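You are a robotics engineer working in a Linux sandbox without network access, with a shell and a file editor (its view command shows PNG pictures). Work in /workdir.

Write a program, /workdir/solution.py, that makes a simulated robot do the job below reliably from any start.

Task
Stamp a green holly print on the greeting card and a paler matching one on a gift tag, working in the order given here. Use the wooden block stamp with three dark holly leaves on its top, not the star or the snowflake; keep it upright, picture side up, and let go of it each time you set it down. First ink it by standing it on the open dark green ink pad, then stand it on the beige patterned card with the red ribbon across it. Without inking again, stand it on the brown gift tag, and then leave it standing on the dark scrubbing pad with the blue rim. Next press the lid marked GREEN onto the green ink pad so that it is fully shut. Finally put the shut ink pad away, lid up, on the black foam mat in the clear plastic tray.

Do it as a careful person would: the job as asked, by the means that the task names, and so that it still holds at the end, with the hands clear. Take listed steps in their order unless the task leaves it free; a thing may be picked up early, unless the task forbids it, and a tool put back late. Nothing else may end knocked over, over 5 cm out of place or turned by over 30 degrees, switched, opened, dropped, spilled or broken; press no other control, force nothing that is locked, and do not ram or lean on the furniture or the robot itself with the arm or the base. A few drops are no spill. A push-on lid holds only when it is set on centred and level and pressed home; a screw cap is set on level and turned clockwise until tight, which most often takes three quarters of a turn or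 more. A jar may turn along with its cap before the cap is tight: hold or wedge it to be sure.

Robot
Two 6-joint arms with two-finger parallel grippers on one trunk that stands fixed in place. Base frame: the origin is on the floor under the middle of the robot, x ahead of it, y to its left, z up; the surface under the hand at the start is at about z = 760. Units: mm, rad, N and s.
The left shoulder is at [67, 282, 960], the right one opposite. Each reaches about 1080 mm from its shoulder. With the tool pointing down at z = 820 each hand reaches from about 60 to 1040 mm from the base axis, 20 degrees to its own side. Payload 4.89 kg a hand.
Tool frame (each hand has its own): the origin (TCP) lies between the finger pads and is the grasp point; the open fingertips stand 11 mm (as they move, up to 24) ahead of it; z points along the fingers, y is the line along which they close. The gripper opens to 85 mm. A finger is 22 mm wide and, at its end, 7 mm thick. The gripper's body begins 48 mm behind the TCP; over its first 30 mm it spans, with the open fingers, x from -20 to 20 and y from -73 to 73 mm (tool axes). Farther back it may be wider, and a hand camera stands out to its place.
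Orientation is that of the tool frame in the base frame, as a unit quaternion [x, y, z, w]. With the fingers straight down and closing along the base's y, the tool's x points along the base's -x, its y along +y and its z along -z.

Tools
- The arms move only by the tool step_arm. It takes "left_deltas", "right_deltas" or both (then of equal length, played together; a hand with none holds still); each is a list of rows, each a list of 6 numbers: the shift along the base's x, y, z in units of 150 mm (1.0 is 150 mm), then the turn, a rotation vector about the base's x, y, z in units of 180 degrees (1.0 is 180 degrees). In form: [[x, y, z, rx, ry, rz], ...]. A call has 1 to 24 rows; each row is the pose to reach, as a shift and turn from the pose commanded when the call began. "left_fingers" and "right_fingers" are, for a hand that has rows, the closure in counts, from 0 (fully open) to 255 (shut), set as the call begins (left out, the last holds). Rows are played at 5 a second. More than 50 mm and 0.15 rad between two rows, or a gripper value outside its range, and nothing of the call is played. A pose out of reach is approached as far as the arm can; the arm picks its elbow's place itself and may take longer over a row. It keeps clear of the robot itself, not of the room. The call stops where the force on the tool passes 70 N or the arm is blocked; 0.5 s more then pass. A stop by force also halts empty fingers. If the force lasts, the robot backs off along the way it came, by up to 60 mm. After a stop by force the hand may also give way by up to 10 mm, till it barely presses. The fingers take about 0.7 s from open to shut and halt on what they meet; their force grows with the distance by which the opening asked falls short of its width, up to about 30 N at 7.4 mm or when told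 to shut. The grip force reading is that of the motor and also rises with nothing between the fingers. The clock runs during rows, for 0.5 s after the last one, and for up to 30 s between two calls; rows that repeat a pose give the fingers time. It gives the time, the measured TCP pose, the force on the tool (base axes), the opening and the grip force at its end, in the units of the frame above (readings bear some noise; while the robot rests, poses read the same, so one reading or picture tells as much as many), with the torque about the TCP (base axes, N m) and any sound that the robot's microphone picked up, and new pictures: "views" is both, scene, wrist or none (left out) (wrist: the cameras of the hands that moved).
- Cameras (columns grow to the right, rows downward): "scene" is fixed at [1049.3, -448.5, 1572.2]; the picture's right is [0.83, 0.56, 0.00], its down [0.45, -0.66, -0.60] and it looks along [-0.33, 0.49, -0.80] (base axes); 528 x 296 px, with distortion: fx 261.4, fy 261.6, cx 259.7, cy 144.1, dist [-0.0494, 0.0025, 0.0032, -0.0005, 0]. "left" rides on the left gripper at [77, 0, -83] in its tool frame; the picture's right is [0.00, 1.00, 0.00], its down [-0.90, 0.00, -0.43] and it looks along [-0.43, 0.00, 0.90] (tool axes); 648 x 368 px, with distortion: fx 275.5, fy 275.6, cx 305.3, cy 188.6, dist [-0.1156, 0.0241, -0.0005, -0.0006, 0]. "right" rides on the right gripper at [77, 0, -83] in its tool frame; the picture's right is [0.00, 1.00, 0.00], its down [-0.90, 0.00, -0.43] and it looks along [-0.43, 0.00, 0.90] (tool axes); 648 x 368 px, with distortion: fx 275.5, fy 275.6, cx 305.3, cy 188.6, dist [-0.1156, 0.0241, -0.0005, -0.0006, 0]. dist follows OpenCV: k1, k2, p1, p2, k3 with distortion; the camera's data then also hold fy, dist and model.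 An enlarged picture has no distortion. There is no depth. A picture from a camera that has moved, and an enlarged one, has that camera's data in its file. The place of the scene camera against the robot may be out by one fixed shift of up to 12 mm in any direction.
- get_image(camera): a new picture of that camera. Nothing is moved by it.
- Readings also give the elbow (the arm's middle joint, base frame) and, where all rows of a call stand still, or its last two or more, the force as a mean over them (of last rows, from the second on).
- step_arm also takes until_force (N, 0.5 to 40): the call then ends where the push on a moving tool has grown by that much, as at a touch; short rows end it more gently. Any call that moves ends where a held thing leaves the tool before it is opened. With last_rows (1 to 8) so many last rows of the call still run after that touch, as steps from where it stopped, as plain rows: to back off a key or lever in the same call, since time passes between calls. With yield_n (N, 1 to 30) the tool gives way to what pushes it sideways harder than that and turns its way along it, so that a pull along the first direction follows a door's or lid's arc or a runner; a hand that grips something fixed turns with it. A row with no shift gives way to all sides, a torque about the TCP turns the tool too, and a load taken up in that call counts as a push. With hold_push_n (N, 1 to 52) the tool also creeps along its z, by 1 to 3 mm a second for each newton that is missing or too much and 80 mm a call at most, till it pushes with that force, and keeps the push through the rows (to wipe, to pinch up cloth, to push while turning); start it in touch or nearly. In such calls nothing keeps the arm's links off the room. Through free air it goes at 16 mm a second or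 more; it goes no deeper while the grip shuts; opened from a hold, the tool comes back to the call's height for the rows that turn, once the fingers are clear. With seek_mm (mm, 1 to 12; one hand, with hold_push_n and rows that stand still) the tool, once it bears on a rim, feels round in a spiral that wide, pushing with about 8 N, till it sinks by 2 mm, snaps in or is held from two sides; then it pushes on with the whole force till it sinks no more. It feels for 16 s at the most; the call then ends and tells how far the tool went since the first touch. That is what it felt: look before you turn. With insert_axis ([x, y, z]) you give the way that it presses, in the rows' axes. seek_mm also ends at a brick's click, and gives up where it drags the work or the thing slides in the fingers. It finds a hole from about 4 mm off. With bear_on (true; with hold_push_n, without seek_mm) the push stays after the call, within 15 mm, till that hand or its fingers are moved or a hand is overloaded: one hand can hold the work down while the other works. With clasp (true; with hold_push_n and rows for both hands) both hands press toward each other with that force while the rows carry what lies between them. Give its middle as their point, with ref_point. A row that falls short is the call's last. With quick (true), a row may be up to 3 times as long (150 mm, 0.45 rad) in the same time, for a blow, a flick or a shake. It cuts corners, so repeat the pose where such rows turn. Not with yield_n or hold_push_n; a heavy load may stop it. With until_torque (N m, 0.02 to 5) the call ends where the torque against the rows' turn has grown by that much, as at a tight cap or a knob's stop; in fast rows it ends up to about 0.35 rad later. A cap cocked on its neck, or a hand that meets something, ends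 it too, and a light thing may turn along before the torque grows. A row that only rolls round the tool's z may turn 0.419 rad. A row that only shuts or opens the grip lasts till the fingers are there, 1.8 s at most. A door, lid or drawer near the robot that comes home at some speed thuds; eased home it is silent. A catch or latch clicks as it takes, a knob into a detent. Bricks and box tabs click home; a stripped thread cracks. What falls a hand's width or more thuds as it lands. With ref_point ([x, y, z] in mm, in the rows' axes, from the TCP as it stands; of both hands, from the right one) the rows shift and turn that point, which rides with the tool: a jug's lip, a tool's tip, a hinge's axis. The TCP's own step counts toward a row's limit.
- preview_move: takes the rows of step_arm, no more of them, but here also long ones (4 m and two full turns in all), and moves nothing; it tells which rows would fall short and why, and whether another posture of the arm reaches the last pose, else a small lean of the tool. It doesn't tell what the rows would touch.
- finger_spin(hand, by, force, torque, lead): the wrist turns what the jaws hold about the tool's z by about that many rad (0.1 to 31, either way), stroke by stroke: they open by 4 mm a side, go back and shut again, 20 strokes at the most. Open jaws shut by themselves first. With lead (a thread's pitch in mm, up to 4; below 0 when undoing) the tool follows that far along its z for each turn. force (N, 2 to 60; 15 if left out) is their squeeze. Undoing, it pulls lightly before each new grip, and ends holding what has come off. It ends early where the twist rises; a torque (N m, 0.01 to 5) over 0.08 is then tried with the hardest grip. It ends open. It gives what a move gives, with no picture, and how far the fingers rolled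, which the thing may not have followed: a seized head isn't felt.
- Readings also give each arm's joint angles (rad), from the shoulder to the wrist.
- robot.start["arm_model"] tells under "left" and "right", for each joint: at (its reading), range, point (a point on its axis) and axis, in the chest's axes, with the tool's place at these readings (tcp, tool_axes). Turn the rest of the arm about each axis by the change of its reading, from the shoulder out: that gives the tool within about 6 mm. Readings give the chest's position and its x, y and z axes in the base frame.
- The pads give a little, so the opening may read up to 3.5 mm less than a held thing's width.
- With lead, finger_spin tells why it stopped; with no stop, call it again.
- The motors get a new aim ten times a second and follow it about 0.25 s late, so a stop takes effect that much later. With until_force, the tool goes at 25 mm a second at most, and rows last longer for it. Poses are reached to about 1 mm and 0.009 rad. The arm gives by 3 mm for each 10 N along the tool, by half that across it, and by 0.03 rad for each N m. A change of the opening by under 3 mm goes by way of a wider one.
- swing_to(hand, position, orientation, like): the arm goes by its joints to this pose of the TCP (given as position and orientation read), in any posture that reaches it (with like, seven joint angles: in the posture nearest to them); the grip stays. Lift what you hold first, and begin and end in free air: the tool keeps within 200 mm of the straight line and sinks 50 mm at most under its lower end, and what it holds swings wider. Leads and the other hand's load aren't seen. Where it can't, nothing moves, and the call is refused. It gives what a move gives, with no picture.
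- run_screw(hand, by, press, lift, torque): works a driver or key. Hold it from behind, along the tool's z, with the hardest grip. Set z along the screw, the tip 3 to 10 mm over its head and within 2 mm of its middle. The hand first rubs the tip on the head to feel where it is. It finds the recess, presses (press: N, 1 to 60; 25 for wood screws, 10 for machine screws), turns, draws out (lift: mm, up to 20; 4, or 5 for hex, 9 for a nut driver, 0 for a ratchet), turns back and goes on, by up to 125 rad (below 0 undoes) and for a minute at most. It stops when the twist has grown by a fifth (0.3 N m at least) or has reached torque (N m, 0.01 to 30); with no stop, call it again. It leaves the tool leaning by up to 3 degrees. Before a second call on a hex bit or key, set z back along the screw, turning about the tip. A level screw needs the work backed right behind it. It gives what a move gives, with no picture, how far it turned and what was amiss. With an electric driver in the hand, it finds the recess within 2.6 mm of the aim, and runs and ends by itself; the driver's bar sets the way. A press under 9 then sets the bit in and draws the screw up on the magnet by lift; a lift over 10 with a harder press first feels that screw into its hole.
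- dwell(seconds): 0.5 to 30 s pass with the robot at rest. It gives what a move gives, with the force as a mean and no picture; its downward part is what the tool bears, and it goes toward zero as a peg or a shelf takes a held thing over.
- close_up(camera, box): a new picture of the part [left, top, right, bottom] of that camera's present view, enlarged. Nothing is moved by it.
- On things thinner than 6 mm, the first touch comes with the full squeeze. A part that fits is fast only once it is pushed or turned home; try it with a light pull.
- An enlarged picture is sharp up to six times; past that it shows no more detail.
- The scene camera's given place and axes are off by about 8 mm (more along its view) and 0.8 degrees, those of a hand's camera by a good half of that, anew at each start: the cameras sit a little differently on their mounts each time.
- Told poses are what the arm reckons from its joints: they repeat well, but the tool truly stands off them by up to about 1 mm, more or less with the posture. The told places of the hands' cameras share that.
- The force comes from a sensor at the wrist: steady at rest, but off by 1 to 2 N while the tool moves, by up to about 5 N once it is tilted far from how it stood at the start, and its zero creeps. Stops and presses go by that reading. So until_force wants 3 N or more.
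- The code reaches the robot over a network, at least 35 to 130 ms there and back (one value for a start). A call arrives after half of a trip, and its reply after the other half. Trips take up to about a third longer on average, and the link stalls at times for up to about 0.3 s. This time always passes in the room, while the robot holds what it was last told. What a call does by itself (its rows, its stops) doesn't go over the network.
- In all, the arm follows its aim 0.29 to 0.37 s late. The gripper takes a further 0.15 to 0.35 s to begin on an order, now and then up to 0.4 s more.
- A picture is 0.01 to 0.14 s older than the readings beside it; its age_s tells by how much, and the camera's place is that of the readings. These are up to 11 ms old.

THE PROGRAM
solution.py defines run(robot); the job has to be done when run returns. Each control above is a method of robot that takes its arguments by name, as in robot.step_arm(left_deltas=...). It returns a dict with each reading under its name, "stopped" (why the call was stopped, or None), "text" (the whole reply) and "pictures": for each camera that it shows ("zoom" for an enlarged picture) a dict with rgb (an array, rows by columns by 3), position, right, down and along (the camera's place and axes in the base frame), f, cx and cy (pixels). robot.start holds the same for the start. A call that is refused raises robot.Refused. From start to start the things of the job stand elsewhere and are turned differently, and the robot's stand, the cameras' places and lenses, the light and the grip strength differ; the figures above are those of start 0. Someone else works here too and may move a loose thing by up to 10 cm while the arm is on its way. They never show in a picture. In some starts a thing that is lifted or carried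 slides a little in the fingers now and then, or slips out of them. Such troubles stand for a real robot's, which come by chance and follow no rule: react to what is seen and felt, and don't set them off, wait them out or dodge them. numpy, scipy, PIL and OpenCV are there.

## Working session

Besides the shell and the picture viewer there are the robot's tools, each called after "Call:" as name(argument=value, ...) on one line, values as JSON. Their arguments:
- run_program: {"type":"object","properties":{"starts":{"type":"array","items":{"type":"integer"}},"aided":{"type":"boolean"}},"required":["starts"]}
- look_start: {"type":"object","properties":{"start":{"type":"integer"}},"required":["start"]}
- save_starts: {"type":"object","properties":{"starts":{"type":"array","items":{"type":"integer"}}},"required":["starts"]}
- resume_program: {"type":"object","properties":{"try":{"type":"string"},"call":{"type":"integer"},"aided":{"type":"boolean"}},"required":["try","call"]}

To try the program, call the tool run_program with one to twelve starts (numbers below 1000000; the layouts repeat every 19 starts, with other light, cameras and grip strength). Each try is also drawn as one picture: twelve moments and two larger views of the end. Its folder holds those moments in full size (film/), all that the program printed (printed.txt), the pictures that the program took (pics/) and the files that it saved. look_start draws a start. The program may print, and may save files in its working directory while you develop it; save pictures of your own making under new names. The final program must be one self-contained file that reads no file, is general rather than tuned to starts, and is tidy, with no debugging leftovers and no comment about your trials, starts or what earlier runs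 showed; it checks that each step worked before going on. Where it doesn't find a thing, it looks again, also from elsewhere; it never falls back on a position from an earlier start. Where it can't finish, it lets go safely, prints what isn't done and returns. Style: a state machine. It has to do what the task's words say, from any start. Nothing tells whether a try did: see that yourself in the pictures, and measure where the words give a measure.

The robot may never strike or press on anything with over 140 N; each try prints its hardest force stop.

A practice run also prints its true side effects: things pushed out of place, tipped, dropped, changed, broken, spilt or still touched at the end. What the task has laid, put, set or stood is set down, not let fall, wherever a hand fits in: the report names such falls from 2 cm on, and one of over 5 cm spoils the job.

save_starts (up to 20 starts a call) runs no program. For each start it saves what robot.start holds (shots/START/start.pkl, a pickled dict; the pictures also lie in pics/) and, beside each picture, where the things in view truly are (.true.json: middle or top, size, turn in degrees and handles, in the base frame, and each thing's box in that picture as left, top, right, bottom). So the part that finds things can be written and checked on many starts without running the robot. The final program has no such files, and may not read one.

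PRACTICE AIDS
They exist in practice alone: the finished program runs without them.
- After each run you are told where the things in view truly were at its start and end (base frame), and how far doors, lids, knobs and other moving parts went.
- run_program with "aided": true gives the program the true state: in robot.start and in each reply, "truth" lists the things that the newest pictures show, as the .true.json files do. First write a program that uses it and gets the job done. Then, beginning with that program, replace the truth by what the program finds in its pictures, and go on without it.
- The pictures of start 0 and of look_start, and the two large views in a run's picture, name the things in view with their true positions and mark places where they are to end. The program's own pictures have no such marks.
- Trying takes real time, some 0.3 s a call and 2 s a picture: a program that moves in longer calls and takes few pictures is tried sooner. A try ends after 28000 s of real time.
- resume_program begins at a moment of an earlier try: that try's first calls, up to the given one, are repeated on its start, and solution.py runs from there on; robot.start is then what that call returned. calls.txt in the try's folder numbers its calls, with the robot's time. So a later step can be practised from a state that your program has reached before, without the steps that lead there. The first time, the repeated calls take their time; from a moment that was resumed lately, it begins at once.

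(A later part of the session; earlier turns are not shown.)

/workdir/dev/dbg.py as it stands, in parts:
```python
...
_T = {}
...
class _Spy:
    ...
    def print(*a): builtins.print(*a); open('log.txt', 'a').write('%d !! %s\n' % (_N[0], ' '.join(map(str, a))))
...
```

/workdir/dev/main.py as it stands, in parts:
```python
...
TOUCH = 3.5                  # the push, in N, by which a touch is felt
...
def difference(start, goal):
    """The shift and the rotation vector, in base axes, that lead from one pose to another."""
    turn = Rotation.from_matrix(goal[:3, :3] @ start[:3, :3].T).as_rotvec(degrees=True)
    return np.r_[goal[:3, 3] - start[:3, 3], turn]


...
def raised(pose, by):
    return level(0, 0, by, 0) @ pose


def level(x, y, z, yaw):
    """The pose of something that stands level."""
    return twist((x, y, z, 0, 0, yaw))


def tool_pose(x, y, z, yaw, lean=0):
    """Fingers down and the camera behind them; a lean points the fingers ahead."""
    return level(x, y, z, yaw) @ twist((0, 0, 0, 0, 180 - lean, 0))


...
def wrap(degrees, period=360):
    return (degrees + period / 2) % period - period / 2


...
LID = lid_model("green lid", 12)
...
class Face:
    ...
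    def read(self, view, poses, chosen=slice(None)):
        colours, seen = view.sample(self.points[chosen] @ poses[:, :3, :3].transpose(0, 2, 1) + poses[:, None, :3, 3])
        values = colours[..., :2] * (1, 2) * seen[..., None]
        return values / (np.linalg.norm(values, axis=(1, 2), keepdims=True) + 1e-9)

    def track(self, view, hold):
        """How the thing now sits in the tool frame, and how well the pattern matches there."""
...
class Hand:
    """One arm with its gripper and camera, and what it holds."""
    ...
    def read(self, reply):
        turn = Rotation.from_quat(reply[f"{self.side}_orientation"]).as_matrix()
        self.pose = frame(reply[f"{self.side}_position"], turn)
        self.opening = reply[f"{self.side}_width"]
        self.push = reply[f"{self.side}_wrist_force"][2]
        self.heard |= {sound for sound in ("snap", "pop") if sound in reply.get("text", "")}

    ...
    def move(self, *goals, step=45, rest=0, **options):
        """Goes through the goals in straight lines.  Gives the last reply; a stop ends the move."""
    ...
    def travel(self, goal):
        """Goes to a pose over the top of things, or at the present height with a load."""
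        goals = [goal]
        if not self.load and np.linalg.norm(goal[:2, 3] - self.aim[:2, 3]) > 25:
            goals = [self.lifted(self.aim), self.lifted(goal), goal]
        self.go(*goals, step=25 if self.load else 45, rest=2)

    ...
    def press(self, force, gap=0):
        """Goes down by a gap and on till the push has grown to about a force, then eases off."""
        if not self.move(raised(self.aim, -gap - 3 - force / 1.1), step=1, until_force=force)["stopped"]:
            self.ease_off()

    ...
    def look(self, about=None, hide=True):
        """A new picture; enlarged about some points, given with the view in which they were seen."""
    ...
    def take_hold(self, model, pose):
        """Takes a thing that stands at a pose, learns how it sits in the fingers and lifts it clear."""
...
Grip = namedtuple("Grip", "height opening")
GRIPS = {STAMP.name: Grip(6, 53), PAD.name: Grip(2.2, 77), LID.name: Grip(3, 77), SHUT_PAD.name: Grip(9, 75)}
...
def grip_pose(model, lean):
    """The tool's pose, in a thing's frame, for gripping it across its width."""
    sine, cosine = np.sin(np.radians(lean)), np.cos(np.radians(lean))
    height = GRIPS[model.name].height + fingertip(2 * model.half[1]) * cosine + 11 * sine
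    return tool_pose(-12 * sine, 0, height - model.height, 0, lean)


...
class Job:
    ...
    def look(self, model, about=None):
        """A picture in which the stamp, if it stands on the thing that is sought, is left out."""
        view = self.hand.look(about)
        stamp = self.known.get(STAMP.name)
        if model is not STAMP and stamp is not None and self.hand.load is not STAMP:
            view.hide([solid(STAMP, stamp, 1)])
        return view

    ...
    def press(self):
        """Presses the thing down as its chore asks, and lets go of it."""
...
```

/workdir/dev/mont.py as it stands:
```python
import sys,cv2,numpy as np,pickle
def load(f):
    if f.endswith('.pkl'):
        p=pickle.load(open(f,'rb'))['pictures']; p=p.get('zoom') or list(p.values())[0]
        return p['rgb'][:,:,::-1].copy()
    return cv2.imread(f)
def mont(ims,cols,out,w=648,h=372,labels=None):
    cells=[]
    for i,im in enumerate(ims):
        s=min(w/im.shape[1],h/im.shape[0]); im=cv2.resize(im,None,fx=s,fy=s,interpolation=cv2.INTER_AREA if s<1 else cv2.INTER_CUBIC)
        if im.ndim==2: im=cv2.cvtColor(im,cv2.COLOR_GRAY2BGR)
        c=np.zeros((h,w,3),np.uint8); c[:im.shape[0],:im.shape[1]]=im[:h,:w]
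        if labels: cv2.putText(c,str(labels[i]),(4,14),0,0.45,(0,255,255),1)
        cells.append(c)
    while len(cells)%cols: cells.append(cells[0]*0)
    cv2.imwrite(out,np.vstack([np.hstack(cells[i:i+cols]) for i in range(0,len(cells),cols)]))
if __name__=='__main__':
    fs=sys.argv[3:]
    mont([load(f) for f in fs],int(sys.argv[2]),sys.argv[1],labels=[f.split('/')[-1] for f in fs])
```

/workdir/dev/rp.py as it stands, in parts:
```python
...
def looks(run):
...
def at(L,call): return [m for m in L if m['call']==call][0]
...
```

```bash
cd /workdir; awk '$1>=195 && $1<=300' runs/032_start36/log.txt | grep -v "azimuth" | cut -c1-170 | head -90
```

```text
196     . l 3 [615.5 -16.50 808.5] [-0.20 0.10 -0.20] 40.20 
197   slide [0.04 0.06 0.08] like 0.97 err [-0.20 -0.84 -0.26] tilt 0.1 true 0
197 press stand the stamp on the scrubbing pad
198     . l 12 [615.5 -16.70 803.0] [0.00 0.10 0.70] 40.20 stopped in row 8 (left hand): the force on the tool changed by as much as was asked; the c
198   pressed stand the stamp on the scrubbing pad early 0.30 tilt 0.16 t=196.3
199     . l 1 [615.5 -16.70 803.0] [0.20 -0.20 0.10] 53.40 
200     . l 3 [615.3 -16.20 834.7] [-0.20 0.40 -0.60] 53.40 
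200 check stand the stamp on the scrubbing pad
202   still holly stamp [0.05 -0.33 -0.06] q 0.80 shown 1.00 tilt 0.00 err [-0.11 -1.34] -0.2
202 begin bring the ink pad within reach of both hands
202 prepare bring the ink pad within reach of both hands
203     . l 1 [615.4 -16.20 834.7] [-0.30 0.30 -0.50] 85.00 
205     . l 7 [600.0 20.3 989.8] [-0.20 0.30 -0.60] 85.00 
207     . l 9 [519.9 199.8 1019.4] [0.10 0.50 -0.30] 85.00 
208   free [585.0 183.0 760.0] 81.00
210     . l 14 [924.7 181.9 885.0] [-0.30 0.40 0.00] 85.00 
212   spot ink pad [909.8 184.8 775.5] 77.83 q 0.87 shown 1.00 dz -0.40 tilt 0.00 err [-0.17 -1.15] -0.2
212 pick bring the ink pad within reach of both hands
214 bring the ink pad within reach of both hands lean 0 yaws -102.17 -22.73
215     . l 1 [925.1 181.0 885.0] [-0.10 0.50 0.10] 77.20 
216     . l 13 [909.8 184.8 802.5] [-0.10 0.80 0.00] 77.20 
218   still ink pad [0.27 0.49 0.03] q 0.89 shown 1.00 tilt 0.00 err [0.10 -0.66] -0.1
219     . l 7 [909.7 185.6 779.2] [0.10 0.20 -0.10] 77.20 
220     . l 1 [909.7 185.6 779.1] [-0.10 0.30 -0.30] 67.90 
222   hold ink pad q 0.84 vs centred [0.11 0.10 0.01] err [-0.22 -0.48] -0.3
223     . l 2 [909.7 185.3 784.3] [-0.30 0.90 -0.90] 67.90 
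224     . l 1 [909.8 185.3 784.2] [0.00 0.90 -1.00] 67.90 
224 carry bring the ink pad within reach of both hands t=220.2
225     . l 5 [909.9 185.5 816.8] [0.30 0.20 -1.30] 67.90 
226   slide [-0.32 0.43 0.02] like 0.80 err [-0.08 -0.89 0.02] tilt 0.0 true 0
228     . l 12 [584.6 182.9 816.6] [0.10 0.90 -0.70] 59.70 
228 !! Setback: the ink pad slipped out of the fingers
228 recover bring the ink pad within reach of both hands
229     . l 1 [584.5 183.0 816.7] [0.20 0.90 -0.30] 77.60 
230     . l 3 [584.5 183.0 842.0] [0.10 0.50 -0.70] 77.60 
230 begin bring the ink pad within reach of both hands
230 prepare bring the ink pad within reach of both hands
231     . l 1 [584.6 183.0 842.0] [0.00 0.40 -0.90] 85.00 
233     . l 9 [599.7 20.00 989.9] [-0.30 0.70 -0.30] 85.00 
235     . l 9 [519.8 199.9 1019.7] [0.30 0.60 -0.60] 85.00 
236   free [504.0 93.0 760.0] 80.90
238     . l 9 [698.6 178.6 884.7] [-0.60 0.20 -0.60] 85.00 
239   not seen ink pad
241     . l 8 [747.6 320.0 955.4] [-0.20 0.30 -0.60] 85.00 
242    lean? ink pad 0.70 0.89 3.74
243    lean? ink pad 0.80 0.80 1.90
243   spot ink pad [584.6 183.1 775.5] -24.59 q 0.80 shown 0.62 dz -1.10 tilt 0.00 err [0.64 0.15] -0.6
245     . l 9 [598.3 177.4 885.0] [0.20 0.80 -0.30] 85.00 
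246    lean? ink pad 0.87 0.87 0.90
247    lean? ink pad 0.84 0.84 0.27
247   spot ink pad [584.0 182.5 775.5] -24.46 q 0.84 shown 1.00 dz 0.10 tilt 0.00 err [0.04 -0.48] -0.5
247 pick bring the ink pad within reach of both hands
249 bring the ink pad within reach of both hands lean 0 yaws -24.46 -35.09
250     . l 1 [598.3 177.5 884.9] [0.20 0.50 -0.50] 77.20 
251     . l 4 [583.8 182.8 802.0] [-0.40 0.80 -0.40] 77.20 
253   still ink pad [-0.23 0.24 -0.05] q 0.91 shown 1.00 tilt 0.00 err [-0.19 -0.24] -0.5
254     . l 7 [583.6 182.5 778.9] [-0.20 0.70 -0.40] 77.20 
255     . l 1 [583.6 182.5 778.9] [0.10 0.60 -0.30] 67.90 
257   hold ink pad q 0.87 vs centred [0.31 -0.44 0.10] err [-0.78 -0.80] -0.5
258     . l 2 [583.4 182.6 784.9] [-0.10 0.60 -1.20] 67.90 
259     . l 1 [583.4 182.6 784.8] [-0.20 0.50 -1.10] 67.90 
259 carry bring the ink pad within reach of both hands t=254.1
260     . l 5 [583.6 182.7 816.7] [0.00 0.80 -0.90] 67.90 
261   slide [-0.17 0.36 0.01] like 0.86 err [-0.62 -0.64 0.19] tilt 0.2 true 0
263     . l 6 [504.1 94.0 816.6] [0.00 1.10 -0.80] 67.90 
264   slide [0.18 0.25 -0.03] like 0.71 err [-0.49 -0.09 0.20] tilt 0.2 true 0
264 set_down bring the ink pad within reach of both hands
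266     . l 4 [504.3 93.9 785.1] [0.30 0.60 -0.60] 67.90 
267   slide [0.15 0.26 -0.13] like 0.83 err [-1.25 -0.21 -0.31] tilt 0.1 true 0
267 press bring the ink pad within reach of both hands
268     . l 13 [504.7 93.5 779.0] [0.00 0.70 0.70] 67.90 stopped in row 10 (left hand): the force on the tool changed by as much as was asked; the 
268   pressed bring the ink pad within reach of both hands early 0.10 tilt 0.18 t=263.6
269     . l 1 [504.7 93.5 779.0] [-0.10 0.90 0.10] 76.80 
270     . l 3 [504.6 93.5 802.5] [0.00 0.30 -0.80] 76.80 
270 check bring the ink pad within reach of both hands
272   still ink pad [0.37 -0.24 0.21] q 0.92 shown 1.00 tilt 0.00 err [-0.36 0.04] -0.1
272 begin press the lid onto the ink pad
272 prepare press the lid onto the ink pad
273     . l 1 [504.6 93.5 802.5] [0.20 0.70 -0.90] 84.60 
275     . l 4 [516.7 84.7 885.1] [-0.30 0.80 -1.10] 84.60 
277   spot ink pad [504.9 93.0 775.5] -35.03 q 0.87 shown 1.00 dz -0.16 tilt 0.00 err [-0.10 0.00] -0.0
279     . l 11 [814.6 154.6 884.7] [-0.20 0.00 -0.60] 84.60 
281   spot green lid [800.4 159.1 772.0] -90.07 q 0.80 shown 1.00 dz -0.57 tilt 0.00 err [0.37 -0.92] -0.1
281 pick press the lid onto the ink pad
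283 press the lid onto the ink pad lean 0 yaws -90.07 -35.03
284     . l 1 [814.6 154.6 884.8] [-0.50 0.30 -0.60] 76.80 
285     . l 11 [800.4 159.3 799.8] [-0.30 0.90 0.40] 76.80 
287   still green lid [-0.40 -0.10 0.05] q 0.89 shown 1.00 tilt 0.00 err [-0.03 -1.02] -0.0
288     . l 6 [800.3 159.2 779.1] [-0.10 0.30 0.50] 76.80 
289     . l 1 [800.5 159.1 780.1] [-0.10 0.30 -0.30] 67.90 
```

```bash
cd /workdir; awk '$1>=290 && $1<=335' runs/032_start36/log.txt | grep -v "azimuth" | cut -c1-170 | head -60; python3 dev/rp.py 032_start36 2 $(python3 - <<'E'
import sys; sys.path.insert(0,'dev')
from rp import *
c=[m['call'] for m in looks('032_start36') if m['call']>300]
print(*c[:6])
E
)
```

```text
291   hold green lid q 0.89 vs centred [0.20 -0.48 -0.06] err [-0.00 -0.81] -0.1
292     . l 2 [800.2 159.0 785.3] [-0.20 0.50 -1.20] 67.90 
293     . l 1 [800.2 158.9 785.2] [-0.20 0.50 -1.20] 67.90 
293 carry press the lid onto the ink pad t=284.4
294     . l 5 [800.2 159.2 817.6] [-0.30 0.40 -0.70] 67.90 
295   slide [0.05 0.12 0.06] like 0.99 err [-0.32 -0.65 0.38] tilt 0.2 true 0
297     . l 11 [507.2 93.5 818.4] [-0.10 0.60 -0.10] 0.00 stopped in row 11 (left hand): the held thing left the tool; the commanded pose is now the
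297 !! Setback: the green lid slipped out of the fingers
297 recover press the lid onto the ink pad
298     . l 1 [507.3 93.5 818.4] [0.00 0.60 0.00] 77.60 
299     . l 3 [507.3 92.9 843.6] [0.00 0.60 -1.00] 77.60 
299 begin press the lid onto the ink pad
299 prepare press the lid onto the ink pad
300     . l 1 [507.3 92.9 843.6] [-0.10 0.60 -0.90] 85.00 
303     . l 7 [617.5 108.0 884.7] [-0.30 0.50 -0.50] 85.00 
304    lean? green lid 0.93 0.93 0.56
305    lean? green lid 0.85 0.85 0.62
305   spot green lid [619.6 121.7 772.0] -68.42 q 0.85 shown 1.00 dz -1.07 tilt 0.00 err [0.59 -1.32] -0.4
305 pick press the lid onto the ink pad
307 press the lid onto the ink pad lean 0 yaws -68.42 -35.03
308     . l 1 [617.5 107.9 884.7] [-0.50 0.20 -0.70] 77.20 
309     . l 8 [619.1 121.4 799.5] [0.00 0.50 0.20] 77.20 
311   still green lid [-0.35 0.16 0.01] q 0.82 shown 1.00 tilt 0.00 err [0.24 -1.16] -0.4
312     . l 6 [620.1 121.6 786.0] [-0.60 0.00 1.30] 77.60 stopped in row 6 (left hand): the force on the tool changed by as much as was asked; the c
312 !! Setback: a finger met something on the way to the green lid
312 recover press the lid onto the ink pad
313     . l 1 [620.0 121.5 785.3] [-0.20 0.60 -0.30] 84.20 
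314     . l 3 [620.1 121.7 810.7] [-0.10 0.40 -0.70] 84.20 
314 begin press the lid onto the ink pad
314 prepare press the lid onto the ink pad
316     . l 8 [633.1 115.2 884.6] [-0.30 0.50 -0.30] 84.20 
317    lean? green lid 0.93 0.93 1.46
318    lean? green lid 0.85 0.84 1.03
318   spot green lid [619.5 121.9 772.0] -68.36 q 0.85 shown 1.00 dz -0.40 tilt 0.00 err [0.51 -1.09] -0.4
318 pick press the lid onto the ink pad
320 press the lid onto the ink pad lean 0 yaws -68.36 -35.03
321     . l 1 [633.1 115.2 884.4] [-0.10 0.80 -0.10] 77.20 
322     . l 8 [620.5 121.8 799.4] [0.20 0.90 -0.10] 77.20 
324   still green lid [-0.27 0.05 -0.06] q 0.83 shown 1.00 tilt 0.00 err [0.23 -1.03] -0.4
325     . l 6 [621.0 122.1 786.1] [-0.10 0.40 0.30] 77.60 stopped in row 6 (left hand): the force on the tool changed by as much as was asked; the c
325 !! Setback: a finger met something on the way to the green lid
325 recover press the lid onto the ink pad
326     . l 1 [621.0 122.1 786.2] [-0.10 0.20 -0.10] 83.50 
327     . l 3 [620.7 122.0 810.4] [-0.30 0.50 -0.70] 83.50 
327 begin press the lid onto the ink pad
327 prepare press the lid onto the ink pad
329     . l 8 [634.0 115.8 885.0] [-0.30 0.50 -0.70] 83.50 
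330    lean? green lid 0.94 0.94 1.44
331    lean? green lid 0.85 0.84 0.89
331   spot green lid [619.5 121.7 772.0] -68.37 q 0.85 shown 1.00 dz -0.36 tilt 0.00 err [0.49 -1.34] -0.4
331 pick press the lid onto the ink pad
333 press the lid onto the ink pad lean 0 yaws -68.37 -35.03
334     . l 1 [634.1 115.8 884.9] [-0.10 0.20 -0.80] 77.60 
335     . l 8 [621.8 121.7 799.1] [-0.40 0.70 -0.10] 77.60 
```

View /workdir/view/a.png

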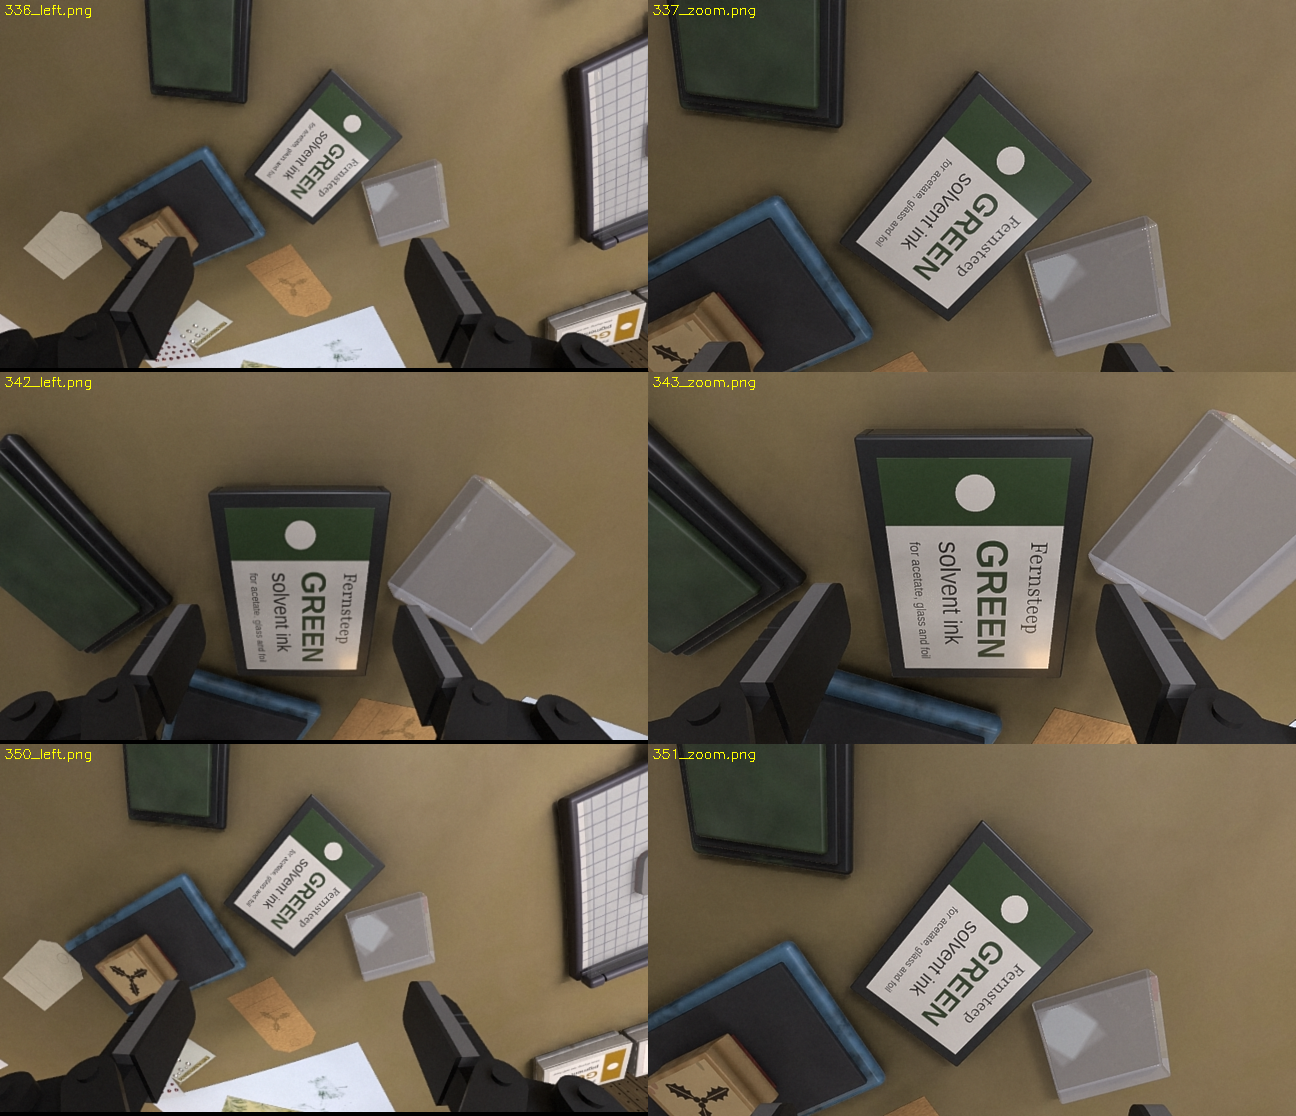

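```bash
cd /workdir; grep -n "Setback" runs/032_start61/log.txt | cut -d: -f2 | cut -c1-40 | tr '\n' ';'; echo;  awk '$1>=215 && $1<=275' runs/032_start61/log.txt | grep -v "azimuth\|lean?\| 8[45]\.[0-9]0 $" | cut -c1-150 | head -50
```

```text
219 !! Setback;244 !! Setback;268 !! Setback;292 !! Setback;316 !! Setback;340 !! Setback;368 !! Setback;437 !! Setback;453 !! Setback;466 !! Setback;479 !! Setback;492 !! Setback;505 !! Setback;518 !! Setback;531 !! Setback;
215     . l 1 [919.0 219.3 784.6] [0.00 0.40 -0.60] 68.00 
215 carry bring the ink pad within reach of both hands t=221.9
216     . l 5 [918.8 219.5 816.8] [0.00 1.00 -0.30] 68.00 
217   slide [-0.23 0.43 0.13] like 0.81 err [-0.33 -0.08 -0.38] tilt 0.2 true 0
219     . l 14 [692.2 199.9 814.4] [1.00 0.80 -1.50] 21.20 stopped in row 9 (left hand): the held thing left the tool; the commanded pose is now the 
219 !! Setback: the ink pad slipped out of the fingers
219 recover bring the ink pad within reach of both hands
220     . l 1 [694.6 198.6 816.9] [0.00 0.20 0.20] 76.80 
221     . l 3 [694.2 198.6 841.2] [0.30 0.30 -0.30] 76.80 
221 begin bring the ink pad within reach of both hands
221 prepare bring the ink pad within reach of both hands
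227   free [525.0 183.0 760.0] 80.90
231   spot ink pad [712.5 201.6 789.5] 125.60 q 0.77 shown 0.69 dz 0.00 tilt 0.00 err [0.46 -0.39] -0.4
231 pick bring the ink pad within reach of both hands
233 bring the ink pad within reach of both hands lean 0 yaws -54.40 -25.35
234     . l 1 [808.0 203.4 887.1] [-0.30 0.20 0.20] 76.80 
236     . l 10 [714.9 201.1 819.1] [-0.30 0.10 0.40] 76.80 
238   still ink pad [-1.01 0.69 0.27] q 0.87 shown 1.00 tilt 0.00 err [-0.55 0.30] -0.1
239     . l 7 [713.8 201.6 795.3] [0.30 0.60 0.80] 76.80 
240     . l 1 [713.9 201.6 796.4] [-0.50 -0.30 3.00] 66.40 
242   hold ink pad q 0.74 vs centred [0.40 -0.66 -1.22] err [-1.00 0.17] 0.2
243     . l 2 [714.0 201.3 800.9] [-0.10 0.60 0.00] 66.00 
244     . l 1 [714.0 201.2 803.0] [-0.60 0.50 3.90] 56.00 
244 !! Setback: the fingers did not close on the ink pad
244 recover bring the ink pad within reach of both hands
245     . l 1 [714.0 201.2 803.1] [-0.10 0.50 0.30] 76.80 
246     . l 3 [714.1 201.3 826.6] [0.20 0.20 -0.50] 76.80 
246 begin bring the ink pad within reach of both hands
246 prepare bring the ink pad within reach of both hands
252   free [525.0 183.0 760.0] 80.91
256   spot ink pad [714.2 203.1 789.0] 125.16 q 0.77 shown 1.00 dz 0.00 tilt 0.00 err [-0.78 -0.95] 0.2
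256 pick bring the ink pad within reach of both hands
258 bring the ink pad within reach of both hands lean 0 yaws -54.84 -25.35
259     . l 1 [727.9 196.9 887.0] [-0.10 0.90 0.10] 76.80 
260     . l 7 [716.6 202.1 818.2] [0.00 0.50 0.50] 76.80 
262   still ink pad [-0.06 0.57 0.10] q 0.87 shown 1.00 tilt 0.00 err [-0.84 -0.38] 0.3
263     . l 7 [716.3 202.6 794.8] [0.20 0.60 0.70] 76.80 
264     . l 1 [716.2 202.6 795.6] [0.20 0.10 2.40] 66.80 
266   hold ink pad q 0.81 vs centred [-0.16 -0.46 -0.46] err [-1.17 -0.12] 0.2
267     . l 2 [716.1 202.5 800.9] [0.00 0.40 0.00] 66.00 
268     . l 1 [716.6 202.3 803.0] [0.80 -0.80 5.30] 56.00 
268 !! Setback: the fingers did not close on the ink pad
268 recover bring the ink pad within reach of both hands
269     . l 1 [716.4 202.4 803.1] [0.00 0.70 0.30] 77.20 
270     . l 3 [716.5 202.7 824.9] [0.00 0.60 -0.30] 77.20 
270 begin bring the ink pad within reach of both hands
270 prepare bring the ink pad within reach of both hands
```

```bash
cd /workdir; python3 dev/rp.py 032_start61 3 230 231 237 241 255 261 450 | tail -3; python3 - <<'E'
import sys; sys.path.insert(0,'dev')
from rp import *
L=looks('032_start61')
print([m['call'] for m in L if 225<m['call']<270 or 360<m['call']<456])
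for c in (231,256):
  T=at(L,c)['truth']
  for n in ('green ink pad','green ink pad lid','square stamp block'): print(c,n,{k:T[n][k] for k in ('centre','yaw','tilt','foot_top_z')})
E
awk '$1>=340 && $1<=375' runs/032_start61/log.txt | grep -v "azimuth\|lean?\| 8[45]\.[0-9]0 $" | cut -c1-130 | head -40
```

```text
[227, 230, 231, 237, 238, 241, 242, 250, 252, 255, 256, 261, 262, 265, 266, 361, 362, 366, 374, 376, 379, 382, 383, 386, 387, 392, 393, 396, 397, 401, 404, 407, 411, 412, 416, 417, 420, 421, 426, 427, 430, 431, 435, 444, 445, 451, 452]
231 green ink pad {'centre': [712.0, 202.0, 780.0], 'yaw': -54.0, 'tilt': 0, 'foot_top_z': [773.0, 788.0]}
231 green ink pad lid {'centre': [800.0, 210.0, 766.0], 'yaw': -90.0, 'tilt': 0, 'foot_top_z': [760.0, 772.0]}
231 square stamp block {'centre': [690.0, 215.0, 766.0], 'yaw': -99.0, 'tilt': 0, 'foot_top_z': [760.0, 773.0]}
256 green ink pad {'centre': [715.0, 204.0, 780.0], 'yaw': -55.0, 'tilt': 0, 'foot_top_z': [773.0, 788.0]}
256 green ink pad lid {'centre': [800.0, 210.0, 766.0], 'yaw': -90.0, 'tilt': 0, 'foot_top_z': [760.0, 772.0]}
256 square stamp block {'centre': [690.0, 215.0, 766.0], 'yaw': -99.0, 'tilt': 0, 'foot_top_z': [760.0, 773.0]}
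340     . l 1 [725.0 206.9 802.6] [-0.80 0.20 6.70] 56.00 
340 !! Setback: the fingers did not close on the ink pad
340 recover bring the ink pad within reach of both hands
341     . l 1 [725.0 206.9 802.7] [-0.20 0.20 -0.30] 77.20 
342     . l 3 [723.9 207.2 824.7] [0.00 0.10 -0.30] 77.20 
342 begin bring the ink pad within reach of both hands
342 prepare bring the ink pad within reach of both hands
348   free [525.0 183.0 760.0] 80.90
352   spot ink pad [727.6 206.6 786.8] 123.67 q 0.73 shown 1.00 dz 0.00 tilt 3.46 err [1.64 -2.39] 0.7
352 pick bring the ink pad within reach of both hands
354 bring the ink pad within reach of both hands lean 0 yaws -56.33 -25.35
355     . l 1 [736.5 203.4 884.5] [-0.30 0.20 0.20] 77.20 
356     . l 8 [728.7 204.4 813.0] [0.20 0.20 0.80] 77.20 
358   still ink pad [-1.71 2.58 -0.81] q 0.85 shown 1.00 tilt 0.64 err [-0.07 0.19] -0.1
359     . l 7 [726.3 209.3 790.7] [0.20 -0.10 0.70] 77.20 
360     . l 1 [726.3 209.2 790.8] [0.10 -0.10 1.30] 68.00 
362   hold ink pad q 0.85 vs centred [-0.10 -0.88 0.15] err [-0.52 -0.22] -0.3
363     . l 2 [726.6 209.1 796.8] [0.00 0.60 -0.10] 68.00 
364     . l 1 [726.5 209.1 796.6] [0.00 0.40 -0.10] 68.00 
364 carry bring the ink pad within reach of both hands t=373.0
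365     . l 4 [726.4 209.2 816.2] [0.30 0.70 -0.50] 68.00 
366   slide [-0.13 2.78 0.06] like 0.77 err [-0.46 -0.36 -0.23] tilt 0.6 true 1
368     . l 8 [526.6 184.1 819.3] [0.50 0.20 0.20] 32.00 stopped in row 8 (left hand): the held thing left the tool; the commanded
368 !! Setback: the ink pad slipped out of the fingers
368 recover bring the ink pad within reach of both hands
369     . l 1 [526.4 184.2 819.3] [0.20 -0.10 0.60] 77.50 
370     . l 3 [526.7 183.9 844.3] [0.20 0.40 -0.20] 77.20 
370 begin bring the ink pad within reach of both hands
370 prepare bring the ink pad within reach of both handsTraceback (most recent call last):
  File "/workdir/dev/rp.py", line 37, in <module>
    L=looks(sys.argv[1]); fs=[at(L,int(c))['file'] for c in sys.argv[3:]]
                              ~~^^^^^^^^^^
  File "/workdir/dev/rp.py", line 26, in at
    def at(L,call): return [m for m in L if m['call']==call][0]
                           ~~~~~~~~~~~~~~~~~~~~~~~~~~~~~~~~~^^^
IndexError: list index out of range
```

```bash
cd /workdir; python3 dev/rp.py 032_start61 3 230 237 241 361 444 451; awk '$1>=426 && $1<=454' runs/032_start61/log.txt | grep -v "azimuth\|lean?\| 8[45]\.[0-9]0 $" | cut -c1-130 | head -40
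```

```text
427   still green lid [-0.57 0.56 0.06] q 0.90 shown 1.00 tilt 0.00 err [-0.14 -0.42] -0.0
428     . l 6 [800.2 209.5 779.7] [0.00 0.50 1.20] 77.20 
429     . l 1 [800.2 209.5 779.8] [0.20 0.50 0.90] 68.00 
431   hold green lid q 0.88 vs centred [-0.11 -1.08 0.23] err [-0.89 -0.52] -0.4
432     . l 2 [800.1 209.5 785.8] [0.10 0.30 0.00] 68.00 
433     . l 1 [800.0 209.5 785.7] [0.40 0.40 -0.10] 68.00 
433 carry press the lid onto the ink pad t=436.8
434     . l 5 [800.0 209.5 818.1] [0.40 0.10 0.00] 68.00 
435   slide [0.03 0.10 0.01] like 0.99 err [-0.10 -0.49 0.20] tilt 0.1 true 0
437     . l 13 [616.0 158.4 816.2] [2.00 1.10 -0.90] 17.60 stopped in row 8 (left hand): the held thing left the tool; the command
437 !! Setback: the green lid slipped out of the fingers
437 recover press the lid onto the ink pad
438     . l 1 [618.0 158.7 818.1] [0.80 0.50 0.00] 76.80 
439     . l 3 [617.7 158.7 843.0] [0.40 0.20 0.10] 76.80 
439 begin press the lid onto the ink pad
439 prepare press the lid onto the ink pad
445   spot green lid [761.2 197.8 772.0] -89.00 q 0.91 shown 1.00 dz 0.26 tilt 0.00 err [0.22 -1.23] -0.0
445 pick press the lid onto the ink pad
447 press the lid onto the ink pad lean 0 yaws -89.00 -37.98
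448     . l 1 [724.2 179.1 886.9] [0.30 0.70 0.50] 76.80 
450     . l 14 [763.1 197.9 801.5] [0.30 0.20 1.10] 76.80 
452   still green lid [-0.37 0.56 0.01] q 0.91 shown 1.00 tilt 0.00 err [-0.14 -0.67] 0.0
453     . l 6 [762.8 198.5 786.8] [0.90 0.00 1.80] 77.20 stopped in row 6 (left hand): the force on the tool changed by as much as
453 !! Setback: a finger met something on the way to the green lid
453 recover press the lid onto the ink pad
```

View /workdir/view/a.png

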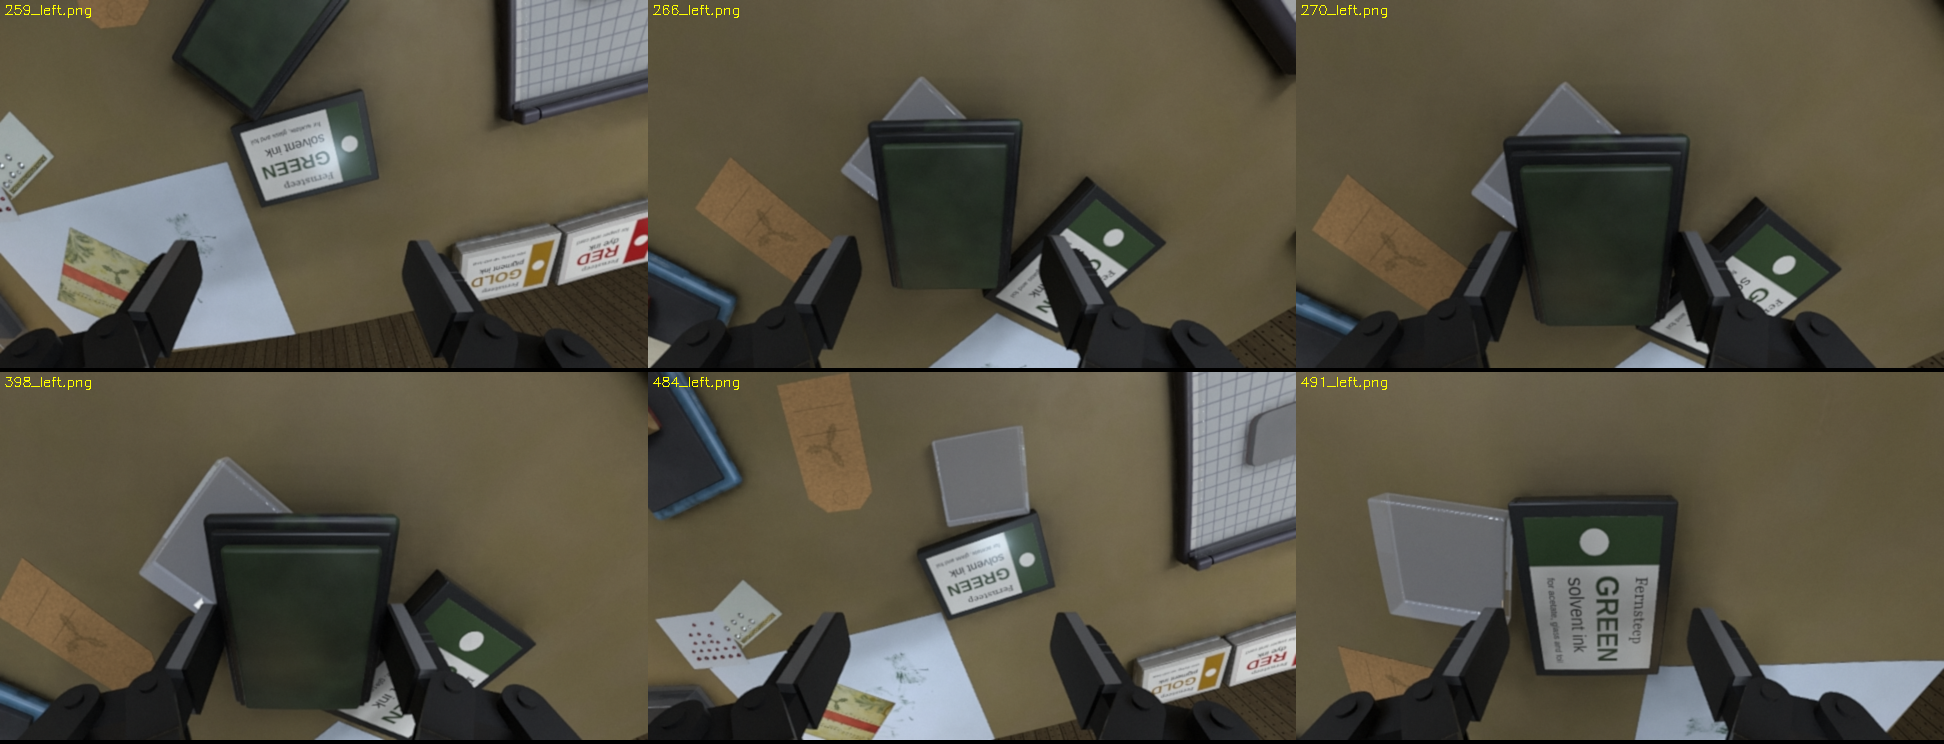

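```bash
cd /workdir; head -c 1500 dev/plan.txt; echo; grep -h "left the tool" runs/032_start61/calls.txt | head -2 | cut -c1-600; head -c 600 runs/032_start61/calls.txt; echo; grep -h "Setback" runs/0[12]*/log.txt | cut -d' ' -f4- | sort | uniq -c; grep -l "slipped" runs/*/log.txt; grep -h "lean [0-9]* yaws" runs/02[56]*/log.txt runs/03[12]*/log.txt | grep "bring\|ink the" | awk '{print $2, $(NF-3)}' | sort | uniq -c
```

```text
PLAN='''
ink(11); p(7); p(13)
ink(11); p(7,release=True); p(13)
ink(11); p(4,release=True); p(13)
ink(18,step=0.8); p(7); p(13)
ink(11); p(0,release=True); p(13)
ink(11,dab=3); p(7); p(13)
'''

1 2.5 s step_arm
2 5.0 s step_arm
3 5.1 s get_image
4 7.6 s step_arm
5 7.7 s get_image
6 10.4 s step_arm
7 10.5 s get_image
8 13.8 s step_arm
9 13.8 s get_image
10 17.2 s step_arm
11 17.2 s get_image
12 41.3 s preview_move
13 46.2 s step_arm
14 46.2 s get_image
15 46.7 s close_up
16 46.8 s preview_move
17 49.3 s step_arm
18 49.4 s get_image
19 49.9 s close_up
20 50.0 s preview_move
21 52.5 s step_arm
22 52.5 s get_image
23 53.1 s close_up
24 53.4 s preview_move
25 56.1 s step_arm
26 56.2 s get_image
27 56.5 s close_up
28 56.8 s preview_move
29 58.9 s step_arm
30 59.0 s get_image
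31 59.7 s clos
      1 the fingers did not close on the green lid
      1 the foam mat does not stay in its place
      5 the foam mat is not to be seen
      1 the green lid did not come down on its place
      8 the green lid is no longer where it was
      3 the green lid slipped out of the fingers
      5 the holly stamp does not sit in the fingers as it should
     15 the holly stamp is no longer where it was
      6 the ink pad is no longer where it was
      3 the lid came down on the rim of the ink pad
     13 the shut ink pad did not come down on its place
      1 the shut ink pad is not to be seen
      3 the shut ink pad slipped out of the fingers
      8 too little of the job is to be seen
runs/015_start5/log.txt
runs/021_start5/log.txt
runs/026_start11/log.txt
runs/026_start41/log.txt
runs/032_start36/log.txt
runs/032_start61/log.txt
     29 bring 0
      2 bring 6
     23 ink 0
      2 ink 6
```

```bash
cd /workdir; python3 dev/sum.py 032 | grep -v "a finger met\|did not close" | cut -c1-420; for r in 015_start5 021_start5 026_start11 026_start41; do echo $r; grep -B1 "slipped" runs/$r/log.txt | cut -c1-110 | grep -v "^--"; awk '/slide/{gsub(/[\[\]]/,""); if ($3*$3+$4*$4+$5*$5>4) print}' runs/$r/log.txt | cut -c1-100; done
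```

```text
032_start16 bear 11 11 12 9 13 | print [41, 21] | touch ['1.10 err [-0.27 0.35]'] snap ["{'snap'} 0.10"] [] | lean 0,12,12,0,0,0,0, room ['80']
    slides [('224', '-0.01 0.38 0.27', '0.73'), ('227', '0.89 0.29 -0.73', '0.53'), ('230', '0.87 0.24 -0.72', '0.51')]
032_start18 bear 10 11 11 10 14 | print [43, 21] | touch ['1.60 err [0.23 -0.55]'] snap ["{'snap'} 0.00"] [] | lean 0,0,0,0,0,0,0, room ['81']
    low 41:hold holly sta 0.53; 110:still card 0.33;
    slides [('212', '-0.11 0.52 -0.28', '0.79'), ('215', '-0.42 0.74 -0.10', '0.63'), ('218', '-0.31 0.63 -0.14', '0.71')]
032_start36 bear 11 11 10 10 12 | print [46, 21] | touch [] snap [] [] | lean 0,12,12,0,0,0,0,0,0,0,0,0,0,0, room ['81', '80']
    slides [('48', '-0.22 5.86 -1.22', '0.98'), ('118', '0.77 10.18 2.99', '0.95'), ('264', '0.18 0.25 -0.03', '0.71')]
    228 !! Setback: the ink pad slipped out of the fingers
    239   not seen ink pad
    297 !! Setback: the green lid slipped out of the fingers
    395 !! Not done: press the lid onto the ink pad
    395 !! Not done: put the ink pad on the foam mat
032_start44 bear 11 11 11 10 12 | print [54, 19] | touch ['3.70 err [-0.23 -1.77]', '1.30 err [0.77 -2.57]'] snap ["{'snap'} 0.21"] [] | lean 0,6,6,0,0,0,0, room ['80']
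    err 78:still holly sta -0.62 -2.30 -0.5; 107:hold holly sta -0.31 -2.39 0.4;
    slides [('221', '-0.11 0.28 -0.04', '0.70'), ('224', '-0.29 0.40 -0.07', '0.67'), ('227', '-0.39 0.55 -0.26', '0.68')]
    265 !! Setback: the lid came down on the rim of the ink pad
032_start57 bear 12 10 10 10 12 | print [47, 19] | touch ['1.70 err [-0.40 0.38]'] snap ["{'snap'} 0.40"] [] | lean 6,18,12,0,6,0,0, room ['80']
    slides [('235', '-0.26 0.43 -0.08', '0.65'), ('238', '-0.20 0.44 0.03', '0.57'), ('241', '-0.27 0.46 -0.17', '0.57')]
032_start58 bear 11 10 10 9 12 | print [45, 19] | touch ['1.30 err [1.18 0.13]'] snap ["{'snap'} -0.10"] [] | lean 0,0,12,12,0,0,0,0, room ['80']
    low 38:still holly sta -0.17;
    err 38:still holly sta -83.0 23.3 9.3; 129:still holly sta 2.35 -0.50 0.7; 133:hold holly sta 2.42 -0.48 0.9; 164:hold holly sta 2.63 -0.72 1.5; 348:still foam mat -2.01 -0.63 -2.9;
    slides [('250', '-0.06 0.43 -0.01', '0.70'), ('253', '-0.78 2.47 -2.45', '0.57'), ('256', '0.05 -0.05 -0.05', '0.59')]
    38 !! Setback: the holly stamp is no longer where it was
032_start60 bear 11 11 10 9 13 | print [51, 23] | touch ['1.60 err [-0.79 -0.23]'] snap ["{'snap'} 0.40"] [] | lean 0,12,12,0,0,0,0, room ['80']
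    slides [('45', '5.66 -3.30 8.62', '0.77'), ('48', '-6.10 9.98 -6.82', '0.98'), ('187', '-1.27 5.15 3.05', '0.97'), ('221', '-0.03 0.38 -0.08', '0.78')]
032_start61 bear 11 11 11 9 12 | print [54, 15] | touch [] snap [] [] | lean 0,6,6,0,0,0,0,0,0,0,0,0,0,0,0,0,0,0,0,0, room ['80', '80', '80', '80', '80', '80', '80', '77']
    err 352:spot ink pad 1.64 -2.39 0.7;
    slides [('142', '1.51 8.77 -0.75', '0.95'), ('366', '-0.13 2.78 0.06', '0.77'), ('404', '-0.14 0.36 0.02', '0.75')]
    219 !! Setback: the ink pad slipped out of the fingers
    368 !! Setback: the ink pad slipped out of the fingers
    379   not seen ink pad
    437 !! Setback: the green lid slipped out of the fingers
    536 !! Not done: press the lid onto the ink pad
    536 !! Not done: put the ink pad on the foam mat
015_start5
271     . l 19 [644.6 141.2 818.4] [-0.90 -0.60 0.50] 0.00 stopped in row 10 (left hand): the held thing left 
271 !! Setback: the green lid slipped out of the fingers
021_start5
223     . l 12 [514.7 128.2 818.1] [-0.30 0.50 -0.20] 0.00 stopped in row 11 (left hand): the held thing left 
223 !! Setback: the green lid slipped out of the fingers
401     . r 5 [471.8 123.0 821.3] [0.20 -0.10 0.30] 0.00 stopped in row 5 (right hand): the held thing left th
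401 !! Setback: the shut ink pad slipped out of the fingers
419     . r 5 [471.5 122.8 820.1] [0.10 -0.10 -0.10] 0.00 stopped in row 5 (right hand): the held thing left t
419 !! Setback: the shut ink pad slipped out of the fingers
026_start11
264     . l 11 [570.2 172.6 815.2] [0.20 1.00 -0.80] 0.00 stopped in row 10 (left hand): the held thing left t
264 !! Setback: the green lid slipped out of the fingers
46   slide 3.13 -1.05 4.31 like 0.83 err -3.20 1.94 3.17 tilt 4.2 true 1
51   slide -2.94 3.57 -4.54 like 0.98 err 0.18 0.37 -0.40 tilt 4.4 true 5
105   slide -0.07 4.31 1.29 like 0.99 err -1.17 1.25 -0.51 tilt 1.3 true 1
026_start41
298     . r 5 [585.6 183.8 824.3] [-0.20 -0.40 -0.50] 0.00 stopped in row 5 (right hand): the held thing left 
298 !! Setback: the shut ink pad slipped out of the fingers
```

```bash
cd /workdir; cp dev/main.py dev/main_v3.py; cat > dev/exp_lid.py <<'E'

def run(robot):
    import builtins
    spy=_Spy(robot); h=Hand(spy,'left')
    h.mount=np.array(MOUNT); h.table_colour=np.array(TC)
    pose=level(800.3,159.1,772,-90.07)
    def see(tag):
        h.look(); t=_T['green ink pad lid']; print(tag,np.round(h.pose[:3,3],1),h.opening,h.push,t['centre'],t['tilt'],t['foot_top_z'])
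    for height in (0.6,0.6,0.6,3,3,3):
        GRIPS[LID.name]=Grip(height,77)
        grip=grip_pose(LID,0)
        h.grip(77); h.travel(pose@raised(grip,20))
        h.move(pose@raised(grip,14),pose@grip,step=5,until_force=6,rest=1)
        h.take_hold(LID,pose); see('held %.1f'%height)
        try:
            for k in range(5):
                top=raised(pose@grip,38)
                h.move(top,step=15,rest=1)
                h.move(level(40,-40,0,0)@top,level(-30,-60,0,0)@top,level(40,-40,0,0)@top,top,step=35,rest=2)
                r=h.face.track(h.look(hide=False),h.hold); print('   slide',np.round(difference(h.hold,r[0])[[0,2,4]],1),round(r[1],2),h.opening)
            h.press(TOUCH,30); h.load=None; h.grip(77)
        except Setback as e: print('   ',e)
        h.load=None; h.grip(77); h.move(raised(h.aim,30)); h.read(robot.dwell(seconds=1)); h.aim=h.pose
        h.travel(tool_pose(800,140,880,-90)); see('after')
        t=_T['green ink pad lid']
        if t['tilt']>1 or t['centre'][2]>768: break
        pose=level(*t['centre'][:2],772,-90+wrap(t['yaw']+90,180))
E
python3 - <<'E'
import sys; sys.path.insert(0,'/workdir/dev')
from rp import *
m=at(looks('032_start36'),281)
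open('/workdir/solution.py','w').write(open('/workdir/dev/main.py').read()+open('/workdir/dev/dbg.py').read()+'\nMOUNT=%s\nTC=%s\n'%(m['mount'].tolist(),m['table_colour'].tolist())+open('/workdir/dev/exp_lid.py').read())
E
```

```text
(no output)
```

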